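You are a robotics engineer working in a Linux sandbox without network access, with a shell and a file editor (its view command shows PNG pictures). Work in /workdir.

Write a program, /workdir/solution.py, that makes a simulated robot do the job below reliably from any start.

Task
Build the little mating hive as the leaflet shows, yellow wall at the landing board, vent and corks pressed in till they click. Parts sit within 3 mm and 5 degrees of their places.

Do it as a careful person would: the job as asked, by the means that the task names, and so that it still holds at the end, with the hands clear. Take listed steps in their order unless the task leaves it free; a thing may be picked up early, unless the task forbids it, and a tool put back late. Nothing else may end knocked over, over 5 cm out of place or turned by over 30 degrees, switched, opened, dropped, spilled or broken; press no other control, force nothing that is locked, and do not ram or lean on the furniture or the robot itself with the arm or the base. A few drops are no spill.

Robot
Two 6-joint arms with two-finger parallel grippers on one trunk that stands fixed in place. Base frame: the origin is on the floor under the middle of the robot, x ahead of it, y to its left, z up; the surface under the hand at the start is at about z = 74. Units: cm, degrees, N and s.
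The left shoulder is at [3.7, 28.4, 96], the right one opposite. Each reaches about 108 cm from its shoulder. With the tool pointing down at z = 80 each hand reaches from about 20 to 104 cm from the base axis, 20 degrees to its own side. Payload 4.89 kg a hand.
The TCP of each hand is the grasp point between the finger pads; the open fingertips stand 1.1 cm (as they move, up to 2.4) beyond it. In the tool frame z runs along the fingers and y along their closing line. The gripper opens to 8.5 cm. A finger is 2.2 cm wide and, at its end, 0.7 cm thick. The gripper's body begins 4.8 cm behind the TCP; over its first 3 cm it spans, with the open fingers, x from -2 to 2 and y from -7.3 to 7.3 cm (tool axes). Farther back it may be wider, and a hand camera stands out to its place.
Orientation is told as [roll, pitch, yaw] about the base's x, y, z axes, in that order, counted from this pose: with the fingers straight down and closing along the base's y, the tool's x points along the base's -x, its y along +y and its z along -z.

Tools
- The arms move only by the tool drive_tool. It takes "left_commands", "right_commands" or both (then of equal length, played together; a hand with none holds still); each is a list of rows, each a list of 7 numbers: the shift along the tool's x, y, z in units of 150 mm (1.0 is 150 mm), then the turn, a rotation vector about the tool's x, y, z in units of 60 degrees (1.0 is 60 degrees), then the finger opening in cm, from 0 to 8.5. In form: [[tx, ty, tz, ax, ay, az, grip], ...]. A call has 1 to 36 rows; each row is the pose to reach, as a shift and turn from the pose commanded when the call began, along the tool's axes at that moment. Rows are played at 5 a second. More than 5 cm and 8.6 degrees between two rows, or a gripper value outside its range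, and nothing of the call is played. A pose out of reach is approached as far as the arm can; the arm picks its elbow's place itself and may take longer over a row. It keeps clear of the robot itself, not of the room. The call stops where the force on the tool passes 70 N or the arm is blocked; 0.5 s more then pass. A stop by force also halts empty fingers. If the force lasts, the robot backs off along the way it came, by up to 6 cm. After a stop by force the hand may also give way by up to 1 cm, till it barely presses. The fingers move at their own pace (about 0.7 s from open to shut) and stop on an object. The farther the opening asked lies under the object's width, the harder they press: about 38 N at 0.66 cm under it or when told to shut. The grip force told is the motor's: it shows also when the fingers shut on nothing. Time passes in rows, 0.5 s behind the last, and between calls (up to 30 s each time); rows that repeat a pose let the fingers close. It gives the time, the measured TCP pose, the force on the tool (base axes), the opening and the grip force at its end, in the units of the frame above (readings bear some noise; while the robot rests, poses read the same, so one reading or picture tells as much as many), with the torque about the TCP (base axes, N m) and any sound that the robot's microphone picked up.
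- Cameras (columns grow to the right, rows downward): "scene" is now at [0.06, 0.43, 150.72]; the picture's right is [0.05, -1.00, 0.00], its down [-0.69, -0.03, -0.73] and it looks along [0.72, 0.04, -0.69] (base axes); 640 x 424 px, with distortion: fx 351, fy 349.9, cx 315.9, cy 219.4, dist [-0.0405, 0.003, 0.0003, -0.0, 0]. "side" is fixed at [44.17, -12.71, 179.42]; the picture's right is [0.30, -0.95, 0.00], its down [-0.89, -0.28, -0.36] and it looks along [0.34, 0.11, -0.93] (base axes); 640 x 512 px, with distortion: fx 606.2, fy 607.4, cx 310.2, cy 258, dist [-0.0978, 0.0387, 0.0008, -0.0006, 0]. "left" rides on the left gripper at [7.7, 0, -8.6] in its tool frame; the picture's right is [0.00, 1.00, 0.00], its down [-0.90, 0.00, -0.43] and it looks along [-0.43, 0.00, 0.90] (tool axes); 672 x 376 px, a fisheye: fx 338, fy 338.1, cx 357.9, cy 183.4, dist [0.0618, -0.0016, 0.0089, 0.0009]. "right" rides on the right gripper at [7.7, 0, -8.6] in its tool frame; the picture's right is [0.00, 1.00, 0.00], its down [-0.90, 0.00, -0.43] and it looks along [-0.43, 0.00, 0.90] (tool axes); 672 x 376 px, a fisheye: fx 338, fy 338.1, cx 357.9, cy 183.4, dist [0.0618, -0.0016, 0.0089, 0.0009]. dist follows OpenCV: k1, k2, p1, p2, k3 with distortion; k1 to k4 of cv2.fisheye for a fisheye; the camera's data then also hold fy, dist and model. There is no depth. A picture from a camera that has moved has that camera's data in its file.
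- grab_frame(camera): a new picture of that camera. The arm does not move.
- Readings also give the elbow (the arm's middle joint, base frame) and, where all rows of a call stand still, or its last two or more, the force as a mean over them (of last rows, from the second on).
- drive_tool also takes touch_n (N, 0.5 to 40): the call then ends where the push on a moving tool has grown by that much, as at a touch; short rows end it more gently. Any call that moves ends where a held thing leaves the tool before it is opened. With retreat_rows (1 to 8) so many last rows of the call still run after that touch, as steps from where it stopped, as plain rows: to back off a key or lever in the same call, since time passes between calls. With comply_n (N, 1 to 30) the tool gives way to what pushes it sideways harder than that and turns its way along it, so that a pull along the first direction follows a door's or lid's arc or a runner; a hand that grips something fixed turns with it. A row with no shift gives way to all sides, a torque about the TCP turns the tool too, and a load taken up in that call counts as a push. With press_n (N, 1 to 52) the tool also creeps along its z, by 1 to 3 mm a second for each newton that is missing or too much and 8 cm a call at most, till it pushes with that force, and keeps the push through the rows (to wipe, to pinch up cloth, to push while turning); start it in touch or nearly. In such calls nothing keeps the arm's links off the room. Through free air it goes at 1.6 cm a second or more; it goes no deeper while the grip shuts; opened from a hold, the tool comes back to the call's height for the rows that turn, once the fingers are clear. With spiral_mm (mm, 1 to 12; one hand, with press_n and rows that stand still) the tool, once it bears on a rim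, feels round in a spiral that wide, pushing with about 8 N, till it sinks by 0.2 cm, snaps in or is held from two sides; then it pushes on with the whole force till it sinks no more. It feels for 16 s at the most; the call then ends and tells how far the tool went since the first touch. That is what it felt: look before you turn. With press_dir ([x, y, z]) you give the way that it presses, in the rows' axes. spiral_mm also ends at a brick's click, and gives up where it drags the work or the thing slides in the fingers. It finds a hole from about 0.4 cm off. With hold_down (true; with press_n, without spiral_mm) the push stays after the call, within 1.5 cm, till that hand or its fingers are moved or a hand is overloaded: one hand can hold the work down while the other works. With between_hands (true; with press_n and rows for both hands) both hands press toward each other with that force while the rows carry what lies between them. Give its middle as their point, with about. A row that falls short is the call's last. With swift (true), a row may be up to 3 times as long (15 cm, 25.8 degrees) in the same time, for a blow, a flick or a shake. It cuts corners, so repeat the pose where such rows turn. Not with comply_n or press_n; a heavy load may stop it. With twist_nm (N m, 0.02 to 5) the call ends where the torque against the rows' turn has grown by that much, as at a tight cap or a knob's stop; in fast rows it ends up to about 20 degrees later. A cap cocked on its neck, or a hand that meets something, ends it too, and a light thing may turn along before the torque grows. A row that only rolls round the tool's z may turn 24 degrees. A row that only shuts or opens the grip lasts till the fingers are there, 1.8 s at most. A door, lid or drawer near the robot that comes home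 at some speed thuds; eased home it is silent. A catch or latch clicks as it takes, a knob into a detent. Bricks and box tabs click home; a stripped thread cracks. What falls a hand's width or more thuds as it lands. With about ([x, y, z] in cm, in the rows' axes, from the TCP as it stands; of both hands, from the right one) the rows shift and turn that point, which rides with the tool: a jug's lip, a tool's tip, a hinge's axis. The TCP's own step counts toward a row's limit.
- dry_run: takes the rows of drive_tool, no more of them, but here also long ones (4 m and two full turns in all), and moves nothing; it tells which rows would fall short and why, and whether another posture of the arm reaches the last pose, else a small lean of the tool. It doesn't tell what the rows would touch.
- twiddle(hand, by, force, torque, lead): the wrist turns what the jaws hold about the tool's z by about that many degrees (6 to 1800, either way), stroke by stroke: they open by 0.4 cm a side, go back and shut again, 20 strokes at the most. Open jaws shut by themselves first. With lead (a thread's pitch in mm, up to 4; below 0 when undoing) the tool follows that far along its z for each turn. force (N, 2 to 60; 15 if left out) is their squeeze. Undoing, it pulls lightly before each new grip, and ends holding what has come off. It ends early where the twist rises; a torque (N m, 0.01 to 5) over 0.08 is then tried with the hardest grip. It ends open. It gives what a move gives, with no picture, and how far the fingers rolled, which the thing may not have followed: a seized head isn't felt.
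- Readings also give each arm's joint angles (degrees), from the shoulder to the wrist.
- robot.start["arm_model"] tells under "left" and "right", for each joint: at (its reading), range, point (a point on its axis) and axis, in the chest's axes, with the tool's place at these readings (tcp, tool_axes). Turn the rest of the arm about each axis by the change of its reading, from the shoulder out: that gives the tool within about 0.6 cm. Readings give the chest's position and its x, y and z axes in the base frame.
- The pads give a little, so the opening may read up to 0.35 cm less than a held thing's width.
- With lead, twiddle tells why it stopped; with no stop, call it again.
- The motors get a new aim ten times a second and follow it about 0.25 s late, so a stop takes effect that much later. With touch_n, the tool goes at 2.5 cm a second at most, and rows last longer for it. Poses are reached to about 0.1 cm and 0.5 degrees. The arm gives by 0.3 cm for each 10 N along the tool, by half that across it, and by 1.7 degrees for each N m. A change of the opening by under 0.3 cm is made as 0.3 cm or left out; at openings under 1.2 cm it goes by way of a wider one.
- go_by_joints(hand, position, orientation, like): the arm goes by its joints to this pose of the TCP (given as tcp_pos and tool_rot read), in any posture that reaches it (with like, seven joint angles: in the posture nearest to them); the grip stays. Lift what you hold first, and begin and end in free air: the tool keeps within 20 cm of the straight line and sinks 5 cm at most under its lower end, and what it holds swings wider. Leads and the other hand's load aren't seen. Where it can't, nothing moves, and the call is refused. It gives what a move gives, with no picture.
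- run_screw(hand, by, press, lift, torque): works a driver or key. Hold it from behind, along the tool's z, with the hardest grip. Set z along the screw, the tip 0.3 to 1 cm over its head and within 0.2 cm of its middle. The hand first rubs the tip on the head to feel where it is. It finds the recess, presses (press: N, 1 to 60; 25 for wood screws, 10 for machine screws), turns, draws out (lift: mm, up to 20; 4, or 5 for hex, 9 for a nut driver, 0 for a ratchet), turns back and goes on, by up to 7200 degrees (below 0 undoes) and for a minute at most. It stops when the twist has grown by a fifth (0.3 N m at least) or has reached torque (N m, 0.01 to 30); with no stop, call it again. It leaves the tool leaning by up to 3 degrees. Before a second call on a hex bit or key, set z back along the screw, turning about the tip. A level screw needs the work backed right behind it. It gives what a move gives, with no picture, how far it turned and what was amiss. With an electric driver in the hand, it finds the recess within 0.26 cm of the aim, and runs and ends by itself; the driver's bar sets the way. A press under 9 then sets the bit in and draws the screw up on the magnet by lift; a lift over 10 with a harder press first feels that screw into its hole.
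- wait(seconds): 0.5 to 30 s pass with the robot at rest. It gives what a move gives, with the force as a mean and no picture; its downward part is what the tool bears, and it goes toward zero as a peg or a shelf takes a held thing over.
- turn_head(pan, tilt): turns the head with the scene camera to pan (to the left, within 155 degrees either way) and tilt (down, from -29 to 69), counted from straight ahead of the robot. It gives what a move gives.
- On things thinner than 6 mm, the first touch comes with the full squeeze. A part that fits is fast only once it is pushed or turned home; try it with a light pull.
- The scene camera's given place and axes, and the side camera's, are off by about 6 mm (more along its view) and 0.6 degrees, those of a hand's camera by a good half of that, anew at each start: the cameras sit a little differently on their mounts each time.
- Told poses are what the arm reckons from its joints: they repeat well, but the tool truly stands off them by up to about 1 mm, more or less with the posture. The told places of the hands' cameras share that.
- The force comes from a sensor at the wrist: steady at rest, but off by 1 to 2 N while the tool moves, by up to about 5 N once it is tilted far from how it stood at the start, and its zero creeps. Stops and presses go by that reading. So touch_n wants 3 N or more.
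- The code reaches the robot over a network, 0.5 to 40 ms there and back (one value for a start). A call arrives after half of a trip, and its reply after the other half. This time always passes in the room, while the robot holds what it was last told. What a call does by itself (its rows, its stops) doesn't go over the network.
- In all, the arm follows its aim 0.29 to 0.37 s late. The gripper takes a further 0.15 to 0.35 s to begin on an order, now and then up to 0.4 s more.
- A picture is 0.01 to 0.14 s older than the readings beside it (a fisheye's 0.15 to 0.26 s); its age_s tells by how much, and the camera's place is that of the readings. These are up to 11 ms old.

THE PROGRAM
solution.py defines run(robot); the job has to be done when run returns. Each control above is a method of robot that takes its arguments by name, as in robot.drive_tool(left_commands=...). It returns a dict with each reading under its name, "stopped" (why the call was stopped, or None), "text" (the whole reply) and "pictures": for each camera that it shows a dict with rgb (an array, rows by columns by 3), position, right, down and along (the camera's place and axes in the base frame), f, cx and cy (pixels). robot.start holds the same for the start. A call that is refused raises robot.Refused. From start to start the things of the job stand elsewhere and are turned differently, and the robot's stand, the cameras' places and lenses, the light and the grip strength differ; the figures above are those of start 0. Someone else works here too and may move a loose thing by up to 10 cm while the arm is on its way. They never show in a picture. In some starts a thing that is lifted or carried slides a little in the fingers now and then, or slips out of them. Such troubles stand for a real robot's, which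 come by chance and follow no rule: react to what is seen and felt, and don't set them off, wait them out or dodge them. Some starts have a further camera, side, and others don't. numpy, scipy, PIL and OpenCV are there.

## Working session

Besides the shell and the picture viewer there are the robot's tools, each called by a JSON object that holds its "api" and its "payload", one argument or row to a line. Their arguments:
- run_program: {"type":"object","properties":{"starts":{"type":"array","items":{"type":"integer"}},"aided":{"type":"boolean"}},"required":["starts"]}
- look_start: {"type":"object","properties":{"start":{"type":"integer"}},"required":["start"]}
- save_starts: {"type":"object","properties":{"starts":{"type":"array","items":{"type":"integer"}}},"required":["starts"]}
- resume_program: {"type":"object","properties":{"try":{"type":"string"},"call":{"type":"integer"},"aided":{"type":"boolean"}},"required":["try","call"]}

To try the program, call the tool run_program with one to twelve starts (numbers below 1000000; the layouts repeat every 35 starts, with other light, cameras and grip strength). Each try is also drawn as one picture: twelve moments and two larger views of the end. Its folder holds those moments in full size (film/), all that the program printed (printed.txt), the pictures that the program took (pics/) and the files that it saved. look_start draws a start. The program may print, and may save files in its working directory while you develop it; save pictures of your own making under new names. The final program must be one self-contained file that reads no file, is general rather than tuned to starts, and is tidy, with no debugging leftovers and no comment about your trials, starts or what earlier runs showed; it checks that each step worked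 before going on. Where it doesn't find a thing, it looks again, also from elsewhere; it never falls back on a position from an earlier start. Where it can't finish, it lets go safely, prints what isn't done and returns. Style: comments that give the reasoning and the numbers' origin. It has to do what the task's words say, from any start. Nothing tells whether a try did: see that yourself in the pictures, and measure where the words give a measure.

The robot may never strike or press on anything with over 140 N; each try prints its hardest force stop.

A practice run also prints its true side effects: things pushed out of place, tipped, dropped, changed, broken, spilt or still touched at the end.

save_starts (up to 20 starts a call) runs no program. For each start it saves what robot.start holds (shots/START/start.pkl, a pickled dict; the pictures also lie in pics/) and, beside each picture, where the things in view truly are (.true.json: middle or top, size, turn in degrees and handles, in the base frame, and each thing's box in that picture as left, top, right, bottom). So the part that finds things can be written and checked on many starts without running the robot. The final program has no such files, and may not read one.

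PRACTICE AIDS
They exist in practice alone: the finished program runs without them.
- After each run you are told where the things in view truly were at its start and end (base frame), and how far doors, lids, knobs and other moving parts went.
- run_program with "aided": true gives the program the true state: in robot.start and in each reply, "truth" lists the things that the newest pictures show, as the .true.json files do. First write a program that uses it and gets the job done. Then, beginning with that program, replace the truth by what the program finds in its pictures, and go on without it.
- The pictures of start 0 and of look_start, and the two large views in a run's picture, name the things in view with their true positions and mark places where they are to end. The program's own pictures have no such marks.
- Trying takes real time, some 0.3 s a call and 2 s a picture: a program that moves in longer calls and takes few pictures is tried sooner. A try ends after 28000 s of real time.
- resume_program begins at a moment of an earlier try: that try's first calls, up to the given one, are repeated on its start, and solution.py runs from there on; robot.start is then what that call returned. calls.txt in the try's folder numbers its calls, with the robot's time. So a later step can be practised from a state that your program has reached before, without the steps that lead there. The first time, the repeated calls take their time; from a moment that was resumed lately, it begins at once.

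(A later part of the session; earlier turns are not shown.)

```bash
cd /workdir && cat src/75_righting.py; sed -n 1,300p src/80_job.py
```

```text
# ---------------------------------------------------------------- planning for a fallen part

# The leans at which a part may be let go.  At small ones it falls onto its foot; from its side it is taken again.
LEANS = {'vent': (0, 20, 35, 50, 65, 75, 90, 135, 180), 'cork': (0, 20, 35, 75, 90, 180), 'feeder': (0, 20, 90, 180)}
FLAT = 200                                  # stands for the lean of a board that is laid down flat, or let go to fall flat
WEIGHT = 0.007                              # of a cubic cm: a long wall weighs 1.4 N


class Pinch(Grip):
    """A grip anywhere on a part.  The hand comes to it and leaves it along its fingers."""

    def backed(self, pose, distance):
        return pose @ frame(z=-distance)


def rests(part):
    """The attitudes in which a part may be let go on the table, the most upright first, each with its lean."""
    middle = frame(*part.shape.middle)
    attitudes = [(abs(lean), frame(pitch=lean)) for size in LEANS.get(part.name, (0,)) for lean in {size, -size}]
    if part.name not in (*LEANS, *BROAD):
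        attitudes += [(FLAT + tilt, frame(roll=tilt) @ frame(yaw=spin, roll=face))
                      for tilt in (0, 30, 50) for spin in range(0, 360, 90 if tilt else 360) for face in (90, -90)]
    return [(lean, raised(part.shape.on_table(middle @ attitude @ inverse(middle)), -TABLE)) for lean, attitude in attitudes]


def face_pairs(shape):
    """Where a shape has two faces that the fingers can span: frames with y along the closing line, and half sizes."""
    for one, other, order in itertools.product(shape.boxes, shape.boxes, ([0, 1, 2], [2, 0, 1], [1, 2, 0])):
        low, high = np.maximum(one[0], other[0]), np.minimum(one[1], other[1])
        low[order[1]], high[order[1]] = one[0, order[1]], other[1, order[1]]
        face, half = frame(*(low + high) / 2), (high - low)[order] / 2
        face[:3, :3] = np.eye(3)[:, order]
        if half.min() > 0.1 and half[1] < 3.7 and (not shape.round or order[1] == 1):
            yield face, half * [not shape.round, 1, 1]          # a disc meets the pads along a line


def bites(tips, half):
    """By how much pads with their ends at some poses would have to be off to miss a face."""
    across, along = tips[:, ::2, 0][:, :2], tips[:, ::2, 2][:, :2]
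    middle, half = tips[:, ::2, 3][:, :2] - 1.85 * along, half[::2]
    return np.min([*(half + 1.1 * abs(across) + 1.85 * abs(along) - abs(middle)).T,
                   1.1 + abs(across) @ half - abs(dot(middle, across)), 1.85 + abs(along) @ half - abs(dot(middle, along))], 0)


def lowest(poses, boxes):
    """The height of the lowest corner of some boxes, for each of their poses."""
    boxes, up = np.array(boxes), poses[:, 2, :3]
    return (up @ boxes.mean(1).T - abs(up) @ (boxes[:, 1] - boxes[:, 0]).T / 2).min(1) + poses[:, 2, 3]


def pinches(part, most, count=2500):
    """Random pinches of a fallen part that allow to set it down at so much lean at most, as costs, sides, turns, poses and widths."""
    random, shape, found = np.random.default_rng(0), part.shape, []
    weight = WEIGHT * np.prod(np.diff(shape.boxes, axis=1), -1).sum()
    useful = [(lean, rest) for lean, rest in rests(part) if lean <= most]
    # An end wall is a plain board, the same either way up.
    variants = [np.eye(4), frame(z=shape.high[2], roll=180)] if part.name == 'end wall' else turns(part.name)[:6 if shape.round else 1]
    for (face, half), turn in itertools.product(face_pairs(shape), variants):
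        tips = screws(random.integers(0, 72, (count, 1)) * 5.0 * np.eye(6)[4]) @ screws(random.integers(0, 2, (count, 1)) * 180.0 * np.eye(6)[5])
        tips[:, :3, 3] = random.uniform(-1, 1, (count, 3)) * (half + 1.2) * [1, 0, 1]
        width, lying = 2 * half[1], part.pose @ turn @ face @ tips
        # Fingers that would end in the table are drawn back to just over it.
        sunk = TABLE + 0.1 - lowest(lying, [slab(1.1, half[1] + 0.65, -1, 0)])
        tips[:, :3, 3] -= tips[:, :3, 2] * np.where(lying[:, 2, 2] < -0.3, np.maximum(sunk, 0) / np.maximum(-lying[:, 2, 2], 0.3), 0)[:, None]
        bite = np.clip(bites(tips, half), 1e-3, 1.5)
        # The weight turns a part between the pads the more easily, the farther off its middle they are.
        lever = norm((tips[:, :3, 3] - bite[:, None] * tips[:, :3, 2] - carry(inverse(face), shape.middle))[:, ::2])
        poses = face @ tips @ frame(z=-fingertip(width))
        setting = np.min([np.where(lowest(rest @ poses, hand_boxes(width + 0.8)) > 0.1, lean / 15 + 1 + (rest @ poses)[:, 2, 2], np.inf)
                          for lean, rest in useful], 0)
        lying = part.pose @ turn @ poses
        costs = np.where((bite > 0.22) & (lying[:, 2, 2] < 0.1), (0.7 + weight * lever / 3) / bite + setting + 1 + lying[:, 2, 2], np.inf)
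        costs += 3 * (1 - (part.pose @ turn)[2, 2])
        for side in SIDES:
            found += [(cost, side, turn, pose, width) for cost, pose in zip(costs + strain(side, lying, 8), poses) if cost < np.inf]
    return sorted(found, key=lambda pinch: pinch[0])


def stands(bench, part, places, side, grip):
    """Poses at some free places in which a hand can set down a part that it holds by a grip, the best first."""
    others, obstacles = joined([bench.standing([part]), bench.foreign]), bench.obstacles([part])
    for lean, rest in rests(part):
        if lowest((rest @ grip.pose)[None], hand_boxes(grip.release)) > 0.03:
            poses = (places[:, None] @ turns(part.name) @ rest).reshape(-1, 4, 4)
            costs = np.linspace(0, 3, len(poses)) + strain(side, poses @ grip.pose, 7)
            costs += (lean >= FLAT) * abs(poses[:, 0, 3] - bench.front - 12) / 8         # near the edge, to be slid there
            for pose in poses[np.argsort(costs)[:np.isfinite(costs).sum()]][:1500:3]:
                hands = (arm_solids(side, grip.backed(pose @ grip.pose, back), grip.release) for back in (0, 5))
                roomy = lean < 100 or (clearance(solids(pose, part.shape.boxes), others, 6) > 5
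                                       and bench.room(carry(pose, part.shape.edges[:, 0])).min() > 4)
                if roomy and all(clearance(hand, others) > 1 and clearance(hand, obstacles) > 0 for hand in hands):
                    yield pose


def righting(bench, part, anyhow=False):
    """The best plan to take a fallen part so that it can be set down more upright, or anyhow; or None."""
    obstacles, own, failures = bench.obstacles([part]), solids(np.eye(4), part.shape.boxes), 0
    places = spare_places(bench, part)
    for cost, side, turn, pose, width in pinches(part, np.inf if anyhow else max(0, lean_of(part.pose) - 30)):
        if any(clearance(solids(pose @ frame(z=-back), hand_boxes(width + 0.3)), own) < room for back, room in ((0, 0.12), (5, 0.5))):
            continue
        lying = part.pose @ turn @ pose
        for spare in (2.0, 0.8):
            grip = Pinch(pose, width, min(8.5, width + spare), width + 0.8, cost)
            if all(clearance(solids(grip.backed(pose, back), hand_boxes(gap)), own) > 0.12
                   and clearance(arm_solids(side, grip.backed(lying, back), gap), obstacles) > 0.06
                   for gap, back in ((width + 0.3, 0), *((grip.opening, back) for back in (0, 1.5, 3, 5)))):
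                place = next(stands(bench, part, places, side, grip), None)
                if (place is not None and route(side, PARKED[side], grip.backed(lying, 5), grip.opening, joined([]), bench.obstacles())
                        and route(side, raised(lying, 3), raised(place, 3) @ pose, width, solids(inverse(pose), part.shape.boxes), obstacles)):
                    return Plan(side, grip, turn, 0, cost)
                failures += 1
                break
        if failures == 25:
            break
    return None


def dragging(bench, part):
    """How to slide a flat part under the fingertips until it stands over the table's edge and can be pinched there.

    Gives the arm's side, its opening and its poses, or None.  At first the part may still lie on other things.
    """
    if part.shape.round:
        return None
    start, others, step = part.middle(), joined([bench.standing([part]), bench.foreign]), 0.7
    flat = part.shape.on_table(squared(part.shape, part.pose))
    outline = carry(flat, part.shape.edges[:, 0]) - start
    gap = min(5.0, np.sort(part.shape.high - part.shape.low)[1] - 3.2)
    top = start[2] + np.ptp(outline[:, 2]) / 2 + fingertip(gap)
    # The part ends 3 cm over the edge, but its middle stays 2 cm inside.
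    edge, touching = bench.front + max(2.0, -outline[:, 0].min() - 3), min(0.4, clearance(part.solids(), others) - 0.15)
    trial = copy.copy(bench)
    trial.parts = [other for other in bench.parts if other is not part]

    def shift(cell):
        return np.array([max(step * cell[0], edge - start[0]), step * cell[1], 0])

    def room(pose, cell):
        return clearance(solids(shifted(pose, shift(cell)), part.shape.boxes), others, 0.5)

    ways, queue, tried = {(0, 0): [(0, 0)]}, [((0, 0), False)], []
    for cell, landed in queue:              # breadth first
        if landed and start[0] + step * cell[0] <= edge and all(abs(cell[1] - other) > 4 for other in tried):
            tried.append(cell[1])
            if righting(trial, Part(part.name, shifted(flat, shift(cell)))):
                for yaw, side in itertools.product((0, 45, -45, 90, -90, 135, -135), SIDES):
                    poses = np.array([shifted(tool(*start[:2], top, yaw), shift(each)) for each in ways[cell]])
                    if strain(side, poses, 5).max() < 1 and all(clearance(arm_solids(side, pose, gap), others) > 0.5 for pose in poses[::3]):
                        return side, gap, list(poses)
        for near in ((cell[0] + x, cell[1] + y) for x, y in ((-1, 0), (0, 1), (0, -1), (1, 0), (-1, 1), (-1, -1), (1, 1), (1, -1))):
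            if (near not in ways and len(ways[cell]) < 90 and start[0] + step * near[0] > edge - step
                    and bench.room(start + shift(near) + [4, 0, 0]) > 5.5):
                free = room(flat, near) > 0.4
                if free or not landed and room(part.pose, near) > touching:
                    ways[near] = ways[cell] + [near]
                    queue.append((near, free))
    return None


# ---------------------------------------------------------------- the job

# Where the hand cameras look from (x, y, tool yaw, tilt): first over the whole table from 42 cm up,
# then from the sides, which shows the gaps between the tall parts and how the cameras are turned.
OUTLOOKS = {'left': [(56, 22, 0, 0), (70, 22, 0, 12), (70, 52, 0, 12), (56, 52, 0, 0)],
            'right': [(56, -8, 0, 0), (70, -8, 0, 12), (70, -38, 0, 12), (56, -38, 0, 0)]}
SIDE_LOOKS = {'left': [(80, 45, -70, 5), (78, 22, -50, 10), (78, 30, 50, 10)],
              'right': [(80, -42, 70, 5), (78, -20, 50, 10), (78, -30, -50, 10)]}
TILES = np.array(list(itertools.product((70, 95), range(-50, 71, 30))))     # the search goes over the table piece by piece
SURE = 0.5                                  # no false guess finds this share of its edges
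GUIDES = {'gate': ['yellow wall'], 'excluder': ['yellow wall', 'white wall'], 'frame': ['yellow wall', 'white wall']}
SAG = 3.0                                   # how far a part may slide down the pads before it is out of them
SMALL = 'vent', 'cork', 'gate', 'feeder'    # these could bounce or roll off the table, so they are carried low and slowly
SNAP_FITS = 'vent', 'cork'
DRAG_FORCE = 8                              # several times any flat part's weight, so that the pads' friction wins
SNAP_FORCE = 50                             # push fits take up to 45 N
# The steps by which an end that bears is slid across its slot: as wide as the slots' play, to 3 mm either way.
PROBES = 0.1 * np.diff([0, 1, -1, -2, 0, 2, 3, 1, -1, -3, -1, 1, 0])


class Builder:
    def __init__(self, robot):
        self.robot = robot
        self.arms = {side: Arm(robot, side) for side in SIDES}
        self.bench = Bench()
        self.hive, self.built = None, 0
        self.astray = []                    # parts that are not where they were thought to be

    # ------------------------------------------------------------ moving about

    def held(self, arm):
        return next((part for part in self.bench.parts if part.arm is arm), None)

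    def other(self, arm):
        return self.arms['left' if arm.side == 'right' else 'right']

    def obstacles(self, arm):
        """All that an arm has to keep clear of, with the other hand and its load."""
        other = self.other(arm)
        return joined([self.bench.obstacles(), arm_solids(other.side, other.aim, other.gap),
                       *(moved(other.aim, part.solids()) for part in self.bench.parts if part.arm is other)])

    def way(self, arm, goal, gap):
        load = self.held(arm)
        return route(arm.side, arm.aim, goal, gap, load.solids() if load else joined([]), self.obstacles(arm), SAG if load else 0)

    def travel(self, arm, goal, opening=None):
        gap = max(arm.gap, opening or 0)
        for _ in range(4):                  # the fingers open only where they have room
            if gap > arm.gap + 0.3 and clearance(arm_solids(arm.side, arm.aim, gap), self.bench.obstacles()) < 0.5:
                arm.rise(2.5)
        for _ in range(4):
            if (rows := self.way(arm, goal, gap)) is not None:
                return arm.sweep(rows or [goal], opening)
            # A tilted hand may first have to get out from under something.
            back = arm.aim @ frame(z=-3)
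            if arm.holding or spare_reach(arm.side, back) < 0 or clearance(arm_solids(arm.side, back, arm.gap), self.obstacles(arm)) < 0.3:
                break
            arm.sweep([back])
        raise Trouble('no free way for the %s arm' % arm.side)

    def bring_over(self, arm, goal):
        """Carries the held part to over a pose: where the reach allows, so high that a part which slid is still clear."""
        part = self.held(arm)
        if part.name in SMALL and (rows := skim(arm.side, arm.aim, goal, arm.gap, part.solids(), self.obstacles(arm))):
            arm.sweep(rows)
        self.travel(arm, next((pose for height in (SAG - 0.5, SAG / 2)
                               if spare_reach(arm.side, pose := raised(goal, height)) > 0.5), goal))

    def park(self, arm):
        if norm(between(arm.aim, PARKED[arm.side])) > 1:
            self.travel(arm, PARKED[arm.side])

    def use(self, side):
        """Gives the table to one arm."""
        self.park(self.other(self.arms[side]))
        return self.arms[side]

    # ------------------------------------------------------------ looking

    def look(self, arm):
        return View(arm, self.robot.grab_frame(camera=arm.side)['pictures'][arm.side], self.arms.values())

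    def watch(self, arm):
        """Brings the other hand's camera beside the held part, as the holding hand sees a wall only edge on.

        Gives the arms that can now take a picture of the part, the holding one first.
        """
        part, other, sign = self.held(arm), self.other(arm), 1 if arm.side == 'left' else -1
        pose, middle = arm.aim @ part.pose, carry(arm.aim, part.middle())
        outward = unit(middle[:2] - SHOULDER[:2] * [1, sign])
        swept = joined([arm_solids(arm.side, raised(arm.aim, height), arm.gap) for height in (5, 0, -7, -14)])
        spots = []
        for yaw, distance in itertools.product(range(-120, 121, 15), (30, 36, 42)):
            eye = carry(frame(*middle, yaw), distance * np.array([-0.88, 0, 0.47]))
            spot = tool(*eye, yaw, 30) @ frame(*-EYE)
            # The spot has to lie well to one side of the holding arm, and out of that hand's way up and down.
            if (sign * (eye - middle)[:2] @ [outward[1], -outward[0]] > 18 and spare_reach(other.side, spot) > 1
                    and clearance(arm_solids(other.side, spot, 8.5), swept, 5) > 4):
                face_on = min(0.65, abs(pose[:3, 1] @ unit(eye - middle)))
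                spots.append((distance / 100 + abs(yaw - 40 * sign) / 300 - face_on, spot))
        for _, spot in sorted(spots, key=lambda option: option[0])[:5]:
            if self.way(other, spot, 8.5) is not None:
                self.travel(other, spot, 8.5)
                return [arm, other]
        return [arm]

    def look_from(self, outlooks):
        views = []
        for side, spots in outlooks.items():
            for x, y, yaw, tilt in spots:
                arm, pose = self.use(side), tool(x, y, TABLE + 42, yaw, tilt) @ frame(*-EYE)
                if spare_reach(side, pose) > 0 and self.way(arm, pose, 8.5) is not None:
                    self.travel(arm, pose, 8.5)
                    views.append(self.look(arm))
        return views

    def look_round(self, point):
        """Views of one place from several sides, by the arm that stands nearer to it."""
        side = 'left' if point[1] > 0 else 'right'
        # With a tilt of 5 degrees the camera looks at what lies 24 cm ahead of it.
        spots = [(*carry(frame(*point, yaw=yaw), [-ahead, 0, 0])[:2], yaw, 5)
                 for yaw, ahead in ((0, 30), (-45, 20), (45, 20), (0, 10))]
        return self.look_from({side: spots})

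    def look_close(self, point):
        """Views of one place from near by and from up to four sides, as far apart as the reach allows."""
        views, yaws = [], []
        for side in sorted(SIDES, key=lambda side: norm(point - SHOULDER * [1, 1 if side == 'left' else -1, 1])):
            for yaw, distance in itertools.product((0, 90, -90, 170, 45, -45, 135, -135), (24, 32)):
                # The camera looks down at 55 degrees, with the point 10 degrees off its axis, clear of the fingers.
                spot = tool(*carry(frame(*point, yaw), distance * np.array([-0.57, 0, 0.82])), yaw, 20) @ frame(*-EYE)
                if (len(views) < 4 and all(abs(wrap(yaw - other)) > 40 for other in yaws) and spare_reach(side, spot) > 0.5
                        and clearance(arm_solids(side, spot, 8.5), self.bench.obstacles()) > 2 and spot[2, 3] > point[2] + 9
                        and self.way(self.use(side), spot, 8.5) is not None):
                    self.travel(self.arms[side], spot, 8.5)
                    views.append(self.look(self.arms[side]))
                    yaws.append(yaw)
            if len(views) > 2:
                break
        return views

    def survey(self):
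        self.bench = Bench()
        views, fingers = self.look_from(OUTLOOKS), []
        for arm in self.arms.values():
            own = [view for view in views if view.arm is arm]
            if not own:
                raise Trouble('the %s arm cannot look over the table' % arm.side)
            arm.cast = find_cast(own)
            fingers.append(find_mount(arm, own))
        self.bench.take_stock(views, fingers)
        views += self.look_from(SIDE_LOOKS)
        self.bench.adjust(views, fingers)
        if self.bench.missing():
            self.bench.take_stock(views, fingers)
        if self.bench.missing():
            raise Trouble('not found: ' + ', '.join(self.bench.missing()))
        self.hive = self.bench.named('floor')[0]
        TRACE('surveyed', self)

    def sight(self, views, part, spread=None):
        """Corrects a standing part's pose by pictures.  False if it doesn't show there; then the pose stays.

        A wide search finds some edges anywhere, so it has to find more of them than a fit on the spot.
        """
        before = part.pose
        self.bench.follow(views, part, spread)
        TRACE('sight', self, views, part, before)
        seen = part.support > (0.3 if norm(part.middle() - carry(before, part.shape.middle)) < 0.3 else 0.42)
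        part.pose = part.pose if seen else before
        return seen

    def confirm(self, views, part, spread=None):
        if not self.sight(views, part, spread):
            self.astray.append(part)
            raise Trouble('the %s is not where it should be' % part.name)

    def look_at_hive(self, arms, covered):
        """Measures the hive with the first arm's camera, unless the roof covers it, and makes the second picture agree."""
        views = [self.look(arm) for arm in arms]
        if views[covered:]:
            self.confirm([views[covered]], self.hive)
            fit(views[1:], {self.hive: EXACT}, self.bench.scenery, views[1:])
            TRACE('agree', self, [view.mount for view in views[1:]], self.hive.support)
        return views

    def guesses(self, part, views, middle, reach, *more):
        """Where a lost part may be within reach of a point, or at its old place or its seat."""
        places = [part.home] + [self.hive.pose @ seat for name, seat in STEPS[self.built:][:1] if name == part.name]
        area = np.maximum(middle - reach, AREA[0]), np.minimum(middle + reach, AREA[1])
        return self.bench.guesses(part, views, area, [*places, *more])

    def inspect(self, part, guess, views):
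        """A guess as it shows from near by.  Only a large part that stands upright is sure from afar."""
        if guess.support > SURE and not guess.fallen() and not part.shape.round:
            return guess
        self.bench.parts.append(guess)
        try:
            close = self.look_close(guess.middle())
        finally:
            self.bench.parts.remove(guess)
        TRACE('close', self, close, part, guess, views)
        self.bench.align(close, guess)
        return self.guesses(part, close if len(close) > 2 else close + views, guess.middle()[:2], part.shape.radius + 3, guess.pose)[0]

    def search(self, part):
        """Finds a part that was moved or has fallen: round its last place first, then all over the table."""
        if part in self.bench.parts:
            self.bench.parts.remove(part)
        point, views, found = part.middle()[:2], [], []
        for wide in (False, True):
            views += self.look_from(OUTLOOKS) if wide else self.look_round(point)
            TRACE('views', self, views, part, _TRUTH[0])
            guesses = [guess for middle in (TILES if wide else [point]) for guess in self.guesses(part, views, middle, 22)]
            fresh = distinct(found + sorted(guesses, key=Part.merit, reverse=True), 3.0)
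            for guess in [guess for guess in fresh if guess not in found and guess.support > 0.3][:4 if wide else 2]:
                TRACE('guess', self, guess)
                if all(other.support < SURE for other in found):
                    found.append(self.inspect(part, guess, views))
                    TRACE('guess', self, found[-1])
            best = max((guess for guess in found if guess.support > 0.4), key=Part.merit, default=None)
            if best and best.support > SURE:
                break
        if not best:
            raise Trouble('cannot find the ' + part.name)
        part.pose = best.pose
        self.bench.parts.append(part)
        self.astray.remove(part)
        self.check_on([other for other in self.bench.parts if other is not part and norm(other.middle()[:2] - point) < 20], views)

    def check_on(self, parts, views):
        """Notes those parts as astray that should show well in some views and don't."""
        for part in parts:
            if not self.sight(views, part) and part.hits > 60 * part.support and part not in self.astray:
                self.astray.append(part)

    def recheck(self):
        """After a trouble of unknown cause: looks whether everything still stands where it stood."""
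        views = self.look_from(OUTLOOKS)
        self.check_on(self.bench.parts, views)
        if not self.astray:
            self.bench.map_table(self.bench.chart(views))

    # ------------------------------------------------------------ taking a part

    def plan(self, part, target, hover, but=()):
        return best_plan(part, target, hover, self.bench.obstacles([part, *but]))

    def take(self, part, plan):
        """Takes a part as planned and lifts it clear."""
        arm, grip = self.use(plan.side), plan.grip
        TRACE('plan', self, part, plan)
        self.travel(arm, grip.backed(part.pose @ grip.pose, 5), grip.opening)
        for _ in range(2):
            self.confirm([self.look(arm)], part)
            pose = part.pose @ grip.pose
            arm.line_up(grip.backed(pose, 5))
            if arm.move(pose, step=0.5, touch_n=4) or norm(between(arm.pose, pose)[:3]) < 0.25:
                if arm.grasp(grip.width):
                    part.home = part.home if part.fallen() else part.pose
                    part.arm, part.grip, part.pose = arm, grip, inverse(grip.pose)
                    arm.rise(3 if isinstance(grip, Pinch) else lift_for(part))
                    return arm
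                arm.release(grip.opening)
            arm.sweep(line(arm.side, arm.aim, grip.backed(pose, 5), 2.0))
        self.astray.append(part)
        raise Trouble('could not take the ' + part.name)

    def check_hold(self, views, part):
        """Measures how the part lies between the pads.  It slides and turns mostly in their plane.

        A wide search finds some edges anywhere, so it is believed only if it explains the pictures clearly better.
        """
        pads_plane, before = inverse(part.pose), part.pose

        def scenery(view, _):
            return self.bench.scenery(view, part)

        fit(views, {part: doubt(0.15, 0.03, 0.1, 0.15, 0.6, 0.15, about=pads_plane)}, scenery)
        TRACE('sight', self, views, part, before)
        for sunk, sizes, tries in ((0, (0.6, 0.03, 1.0, 0.15, 6, 0.15), 4000), (1.5, (1.2, 0.1, 1.8, 3, 22, 2), 30000)):
            guess = Part(part.name, before @ frame(z=-sunk), part.shape, part.arm)
            locate(views, guess, doubt(*sizes, about=pads_plane), scenery, tries)
            TRACE('slid', self, guess.support, between(before, guess.pose), _truth(part.name, guess.seen_from(views[0])))
            if guess.support > max(1.12 * part.support, 0.3):
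                part.pose, part.support = guess.pose, guess.support
            if part.support > 0.55:
                break
        if norm(between(inverse(part.grip.pose), part.pose)[3:]) > 7:
            raise Trouble('the %s has turned in the fingers' % part.name)

    # ------------------------------------------------------------ setting a part down

    def lower(self, arm, goal):
        """Goes straight down to the goal, slowly at the end.  Gives the height over it at which the hand was stopped."""
        rows, height = [], arm.aim[2, 3] - goal[2, 3]
        while height > -0.6:
```

```bash
cd /workdir && sed -n 300,650p src/80_job.py
```

```text
        while height > -0.6:
            height -= 0.12 if height < 1.2 else 0.4
            rows.append(raised(goal, height))
        arm.play(rows, touch_n=3)
        arm.aim = raised(goal, arm.aim[2, 3] - goal[2, 3])
        return arm.pose[2, 3] - goal[2, 3]

    def feel_in(self, arm, seat, entries, drop=0, lean=np.eye(4)):
        """Lowers the held part into its seat, or to the drop's height over it.  True if it got there.

        The slots have no lead-in and half a millimetre of play, and a long part turns between the pads
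        under 3 N at its end.  So at the entries it goes down in small steps and reads the force at rest.
        Where it bears, the torque tells on which end; that end is slid to and fro across its slot
        and drawn off the slot's far side, until the push is gone.
        """
        part = self.held(arm)
        half, inward = part.shape.high[0], -1 if part.name == 'roof' else 1
        levels, end = [*entries, 0], drop or -0.6
        height = (arm.aim @ part.pose)[2, 3] - seat[2, 3]
        along, across, tries, wary = 0.0, np.zeros(2), np.zeros(2, int), 0

        def pose(over):
            return seat @ frame(along, across.mean(), over, np.degrees((across[1] - across[0]) / (2 * half))) @ lean @ inverse(part.pose)

        def load():
            arm.move(pose(height), rest=5)
            return np.r_[arm.force @ seat[:3, :3], 100 * arm.torque @ seat[:3, :3]]

        free = load()
        while height > end:
            clear_to = max([entry + 0.4 for entry in levels if entry - 0.5 < height] + [end])
            if height - clear_to > 0.2 and wary <= 0:
                # Once both ends are well in their slots, only friction can hold the part back.
                depth = min([entry - height for entry in levels if entry > height], default=-1)
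                clear_to = max(clear_to, height - 2.2) if 0 < depth < 2.5 else clear_to
                if arm.move(pose(clear_to), step=0.4, touch_n=3 if depth < 2.5 else 10):
                    height = clear_to
                else:
                    height, wary = (arm.pose @ part.pose)[2, 3] - seat[2, 3], 4
                    TRACE('touched', self, height)
                continue
            height, wary = height - 0.15, wary - 1
            while (felt := load() - free)[2] > max(1.6, 14 / half):
                spot = (((arm.pose @ part.pose)[2, 3] - arm.pose[2, 3]) * felt[0] - felt[4]) / felt[2] / half
                TRACE('bears', self, height, felt, spot, along, across)
                if height < max(0.5, drop + 0.15):
                    return True
                ends = np.array([spot < 0.3, spot > -0.3])
                if tries[ends].max() == len(PROBES):
                    return False
                across[ends] += PROBES[tries[ends].max()]
                tries[ends] = tries[ends].max() + 1
                if height > levels[0] - 2.5:
                    along = np.clip(along + inward * 0.05 * (int(ends[0]) - int(ends[1])), -0.45, 0.45)
                wary = 4
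        return drop > 0

    def press_in(self, arm, goal):
        """Lowers a round part into its hole and presses it home.  True if it got into the hole."""
        arm.heard.clear()
        down = (goal[:3, :3].T @ [0, 0, -1]).tolist()
        # The plug is 0.6 cm long, and the catch takes 0.2 cm before its end.
        if self.lower(arm, goal) > 0.4:
            arm.play([arm.aim] * 3, press_n=12, press_dir=down, spiral_mm=5)
        TRACE('lowered', self, arm.pose[2, 3] - goal[2, 3])
        if arm.pose[2, 3] - goal[2, 3] > 0.45 and 'snap' not in arm.heard:
            return False
        arm.play([arm.aim] * 12, press_n=SNAP_FORCE, press_dir=down)
        TRACE('pressed', self, arm.pose[2, 3] - goal[2, 3], arm.force, arm.heard)
        return True

    def press_on(self, part):
        """Presses on top of a part with the shut fingers.  True if it clicks."""
        _, side, grip = min(takings(part, self.bench.obstacles([part])), key=lambda option: option[0], default=(0, None, None))
        if not side:
            raise Trouble('cannot reach the %s to press it' % part.name)
        # A tilted hand presses with the lower edge of its fingertips.
        arm, pose = self.use(side), part.pose @ grip.pose
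        pose[:3, 3] = carry(part.pose, [0, 0, part.shape.high[2]])
        pose = pose @ frame(x=np.sign(pose[2, 0].round(1)) * 1.0, z=-fingertip(0))
        self.travel(arm, raised(pose, 3), 0)
        arm.heard.clear()
        self.lower(arm, pose)
        arm.play([arm.aim] * 15, press_n=SNAP_FORCE + 2, press_dir=(pose[:3, :3].T @ [0, 0, -1]).tolist())
        arm.rise(5)
        return 'snap' in arm.heard

    def let_go(self, arm, place):
        part = self.held(arm)
        arm.release(part.grip.release)
        part.arm, part.pose = None, slid(place, arm.pose @ part.pose)
        arm.sweep(line(arm.side, arm.aim, part.grip.backed(arm.aim, 5), 2.0))

    def put(self, arm, place):
        """Sets the held part on the table, or into its rack."""
        part = self.held(arm)
        entry = RACKS[part.name][-1][1][2] if part.name in RACKS and place[2, 3] > TABLE + 0.2 else 0
        self.bring_over(self.use(arm.side), raised(place, max(3, entry + 1.6)) @ inverse(part.pose))
        self.check_hold([self.look(each) for each in self.watch(arm)], part)
        goal = place @ inverse(part.pose)
        arm.line_up(raised(goal, max(3, entry + 1.6)))
        if not (self.feel_in(arm, place, [entry]) if entry else self.lower(arm, goal) < 0.8):
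            arm.rise(3)
            raise Trouble('cannot set the %s down' % part.name)
        self.let_go(arm, place)
        if part.fallen():
            self.astray.append(part)
        else:
            self.confirm([self.look(arm)], part)

    def set_down(self, arm):
        """Sets the held part on a free place of the table, as upright as the hold allows."""
        part = self.held(arm)
        part.grip = copy.copy(part.grip)
        part.grip.pose = inverse(part.pose)
        self.use(arm.side)
        for place in itertools.islice(stands(self.bench, part, spare_places(self.bench, part), arm.side, part.grip), 0, 60, 4):
            if self.way(arm, raised(place, 3) @ part.grip.pose, arm.gap):
                TRACE('stand', self, place[:3, 3], place[:3, 2])
                return self.put(arm, place)
        raise Trouble('no room to set the %s down' % part.name)

    def pinch(self, part, plan):
        """Takes a part that no usual grip fits, and sets it down in the open."""
        part.pose = part.pose @ plan.turn
        self.set_down(self.take(part, plan))

    def shift(self, part, places):
        """Moves a part to the first of some free places on the table to which it can be brought."""
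        for place in places:
            plan = self.plan(part, place, 3.0)
            if plan:
                return self.put(self.take(part, plan), place @ plan.turn)
        raise Trouble('no room to move the %s to' % part.name)

    def clear_way(self, part, target, hover):
        """Sets aside the small things that keep the hand from bringing a part to a target."""
        loose = [other for other in self.bench.named(*MOVABLE) if other is not part]
        plan = None if self.plan(part, target, hover) else self.plan(part, target, hover, loose)
        if plan:
            needed = joined([solids(target, part.shape.boxes)] + [arm_solids(plan.side, pose @ plan.grip.pose, plan.grip.opening)
                                                                  for pose in (part.pose, target @ plan.turn)])
            for other in loose:
                if clearance(other.solids(), needed) < 1.5:
                    self.shift(other, spare_places(self.bench, other, needed[needed[:, 2] < TABLE + 20])[:60:4])

    # ------------------------------------------------------------ building

    def site_floor(self):
        """Step 1: sets the floor down where every part can be brought to it."""
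        for site, in_way in building_sites(self.bench, STEPS[self.built:]):
            TRACE('site', self, site, in_way)
            stays = np.allclose(site, self.hive.pose)
            if stays or self.plan(self.hive, site, 3.0, self.bench.named(*MOVABLE)):
                plate = solids(site, self.hive.shape.boxes)
                for part in in_way:
                    self.shift(part, spare_places(self.bench, part, plate)[:60:4])
                if not stays:
                    self.clear_way(self.hive, site, 3.0)
                    self.shift(self.hive, [site])
                return
        raise Trouble('no place for the hive within reach')

    def seat_pose(self, views, name, seat):
        """Where the seat is now.  Notches and rails go with their walls, which have 1 mm of play lengthwise."""
        slides = []
        for guide in GUIDES.get(name, []):
            nominal = self.hive.pose @ dict(STEPS)[guide]
            wall = Part(guide, nominal)
            fit(views, {wall: doubt(0.1, 0.03, 0.02, 0.1, 0.05, 0.1)}, self.bench.scenery, reaches=(3, 2, 1.5))
            slides.append(between(nominal, wall.pose)[:2])
        if not slides:
            return self.hive.pose @ seat
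        skew = np.degrees((slides[0][0] - slides[-1][0]) / 11.4)
        return self.hive.pose @ shifted(seat, [*np.mean(slides, 0), 0]) @ frame(yaw=skew)

    def off_seat(self, part, seat):
        """How far a part is from a seat, as a share of the allowed 5 degrees and 3 mm (with 0.5 mm for the measure's error)."""
        errors = [between(self.hive.pose @ seat @ turn, part.pose) for turn in turns(part.name)]
        return min(max(norm(error[:3]) / 0.35, norm(error[3:5 if part.shape.round else 6]) / 5) for error in errors)

    def bring(self, part, seat):
        """Takes a part for its seat.  If no arm reaches both, the part or else the hive is moved first."""
        target, hover = target_for(part.name, seat, self.hive), hover_for(part.name, seat)

        def onward(place):
            return any(plans(Part(part.name, place), target, hover, self.bench.obstacles([part])))

        self.clear_way(part, target, hover)
        plan = self.plan(part, target, hover)
        if not plan:
            if not takings(part, self.bench.obstacles([part])) and (way_out := righting(self.bench, part)):
                self.pinch(part, way_out)
            elif part.pose[2, 3] < TABLE + 0.2 and part.name not in BROAD:
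                self.shift(part, filter(onward, spare_places(self.bench, part)[:200:4]))
            else:
                self.site_floor()
            target = target_for(part.name, seat, self.hive)
            self.clear_way(part, target, hover)
            plan = self.plan(part, target, hover)
        if not plan:
            raise Trouble('no grip reaches both the %s and its place' % part.name)
        return self.take(part, plan), plan, raised(target @ plan.turn, hover)

    def insert(self, part, seat):
        arm, plan, over = self.bring(part, seat)
        hover = hover_for(part.name, seat)
        for _ in range(3):
            self.bring_over(arm, over @ inverse(part.pose))
            lookers = self.watch(arm)
            views = self.look_at_hive(lookers, part.name == 'roof')
            self.check_hold(views, part)
            place = self.seat_pose(views, part.name, seat) @ plan.turn
            # Pads that stand over the gate's face would hold it off the wall, so it leans out and its foot finds the wall.
            lean = inverse(plan.turn) @ frame(y=0.05, roll=3) @ plan.turn if part.name == 'gate' else np.eye(4)
            goal = place @ lean @ inverse(part.pose)
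            arm.line_up(raised(goal, hover))
            if (self.press_in(arm, goal) if part.name in SNAP_FITS else
                    self.feel_in(arm, place, [entry - seat[2, 3] for entry in ENTRIES[part.name]], plan.drop, lean)):
                break
            arm.rise(goal[2, 3] + hover - arm.aim[2, 3])
        else:
            raise Trouble('the %s does not go in' % part.name)
        part.clicked = 'snap' in arm.heard
        self.let_go(arm, place)
        views = self.look_at_hive(lookers, part.name == 'roof')
        if part.name in SNAP_FITS and part.clicked:
            part.pose = self.hive.pose @ seat
        else:
            part.pose = self.hive.pose @ seat @ plan.turn
            self.confirm(views, part, doubt(0.4, 0.15, 0.03, 0.3, 0.3, 1))

    def build_in(self):
        """Does the leaflet's next step."""
        name, seat = STEPS[self.built]
        part = self.bench.nearest(name, self.hive.pose @ seat)
        if self.off_seat(part, seat) > 1:
            self.insert(part, seat)
        TRACE('off seat', self, self.off_seat(part, seat))
        if self.off_seat(part, seat) > 1:
            raise Trouble('the %s sits off its place' % name)
        if name in SNAP_FITS and not part.clicked and not self.press_on(part):
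            raise Trouble('the %s does not click' % name)
        self.bench.parts.remove(part)
        self.hive.shape = self.hive.shape.plus(part.shape, seat)
        self.built += 1

    # ------------------------------------------------------------ after a trouble

    def empty_hands(self):
        """Puts down what a hand still holds: where it came from if it lies in the fingers as it did there, else on the table."""
        for arm in self.arms.values():
            part = self.held(arm)
            if part and arm.holding:
                home = part.home @ inverse(part.pose)
                if (not isinstance(part.grip, Pinch) and spare_reach(arm.side, raised(home, 5)) > 0
                        and hand_room(arm.side, home, part.grip.release, self.bench.obstacles(), 6) > 0.06):
                    part.grip = Grip(inverse(part.pose), part.grip.width, part.grip.opening, part.grip.release, 0)
                    try:
                        self.put(arm, part.home)
                    except Trouble as trouble:
                        print(trouble)
            if part and part.arm and arm.holding:
                self.set_down(arm)
            elif part and part.arm:
                part.arm, part.pose = None, arm.pose @ part.pose
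                self.bench.parts.remove(part)
                self.astray.append(part)

    def drag(self, part, side, opening, poses):
        """Slides a flat part along under the fingertips."""
        arm = self.use(side)
        TRACE('drag', self, side, poses[0][:3, 3], poses[-1][:3, 3])
        self.travel(arm, raised(poses[0], 4), opening)
        self.lower(arm, poses[0])
        part.pose = shifted(part.pose, poses[-1][:3, 3] - poses[0][:3, 3])
        self.astray.append(part)
        for first in range(0, len(poses), 25):
            rows = [raised(pose, arm.aim[2, 3] - pose[2, 3]) for pose in poses[first:first + 25]]
            arm.play([arm.aim] * 4 + rows + rows[-1:] * 2, press_n=DRAG_FORCE)
        arm.rise(5)

    def right(self, part):
        """One move toward getting a fallen part back on its foot.  From a tight place it first has to get into the open."""
        plan = righting(self.bench, part)
        in_open = clearance(part.solids(), self.bench.standing([part])) > 0.5
        way = not plan and in_open and dragging(self.bench, part)
        plan = plan or not way and righting(self.bench, part, anyhow=True)
        if plan:
            self.pinch(part, plan)
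        elif way := way or dragging(self.bench, part):
            self.drag(part, *way)
        else:
            raise Trouble('cannot get hold of the fallen ' + part.name)

    def recover(self):
        """Frees the hands, finds out how things stand and stands up what has fallen."""
        held = any(part.arm for part in self.bench.parts)
        self.empty_hands()
        if not self.astray and not held:
            self.recheck()
        for _ in range(8):
            fallen = [part for part in self.bench.parts if part.fallen()]
            if self.astray:
                self.search(self.astray[0])
            elif fallen:
                self.right(max(fallen, key=lambda part: part.middle()[2]))
            else:
                return
        raise Trouble('things are still out of order')

    def persist(self, step):
        """Does a step, and after a trouble tries again."""
        for attempt in range(8):
            try:
                if attempt and self.hive:
                    self.recover()
                return step()
            except FAULTS as trouble:
                print(trouble)
                TRACE('TROUBLE', self, trouble)
        raise Trouble('gave up')

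    def clear_off(self, arm):
        """Leaves a hand empty and out of the way.  What it still holds is lowered till it touches, and let go there."""
        if (part := self.held(arm)) and arm.holding:
            self.lower(arm, part.shape.on_table(arm.aim @ part.pose) @ inverse(part.pose))
            self.let_go(arm, arm.pose @ part.pose)
        self.park(arm)

    def build(self):
        if not self.hive:
            self.persist(self.survey)
            self.persist(self.site_floor)
        while self.built < len(STEPS):
            TRACE('step', self, self.built, STEPS[self.built][0])
            self.persist(self.build_in)


def run(robot):
    builder = Builder(robot)
    for task in (builder.build, builder.empty_hands, *(functools.partial(builder.clear_off, arm) for arm in builder.arms.values())):
        try:
            task()
        except FAULTS as trouble:
            print(trouble)
    if builder.built < len(STEPS):
        print('Not built in:', ', '.join(name for name, _ in STEPS[builder.built:]))
```

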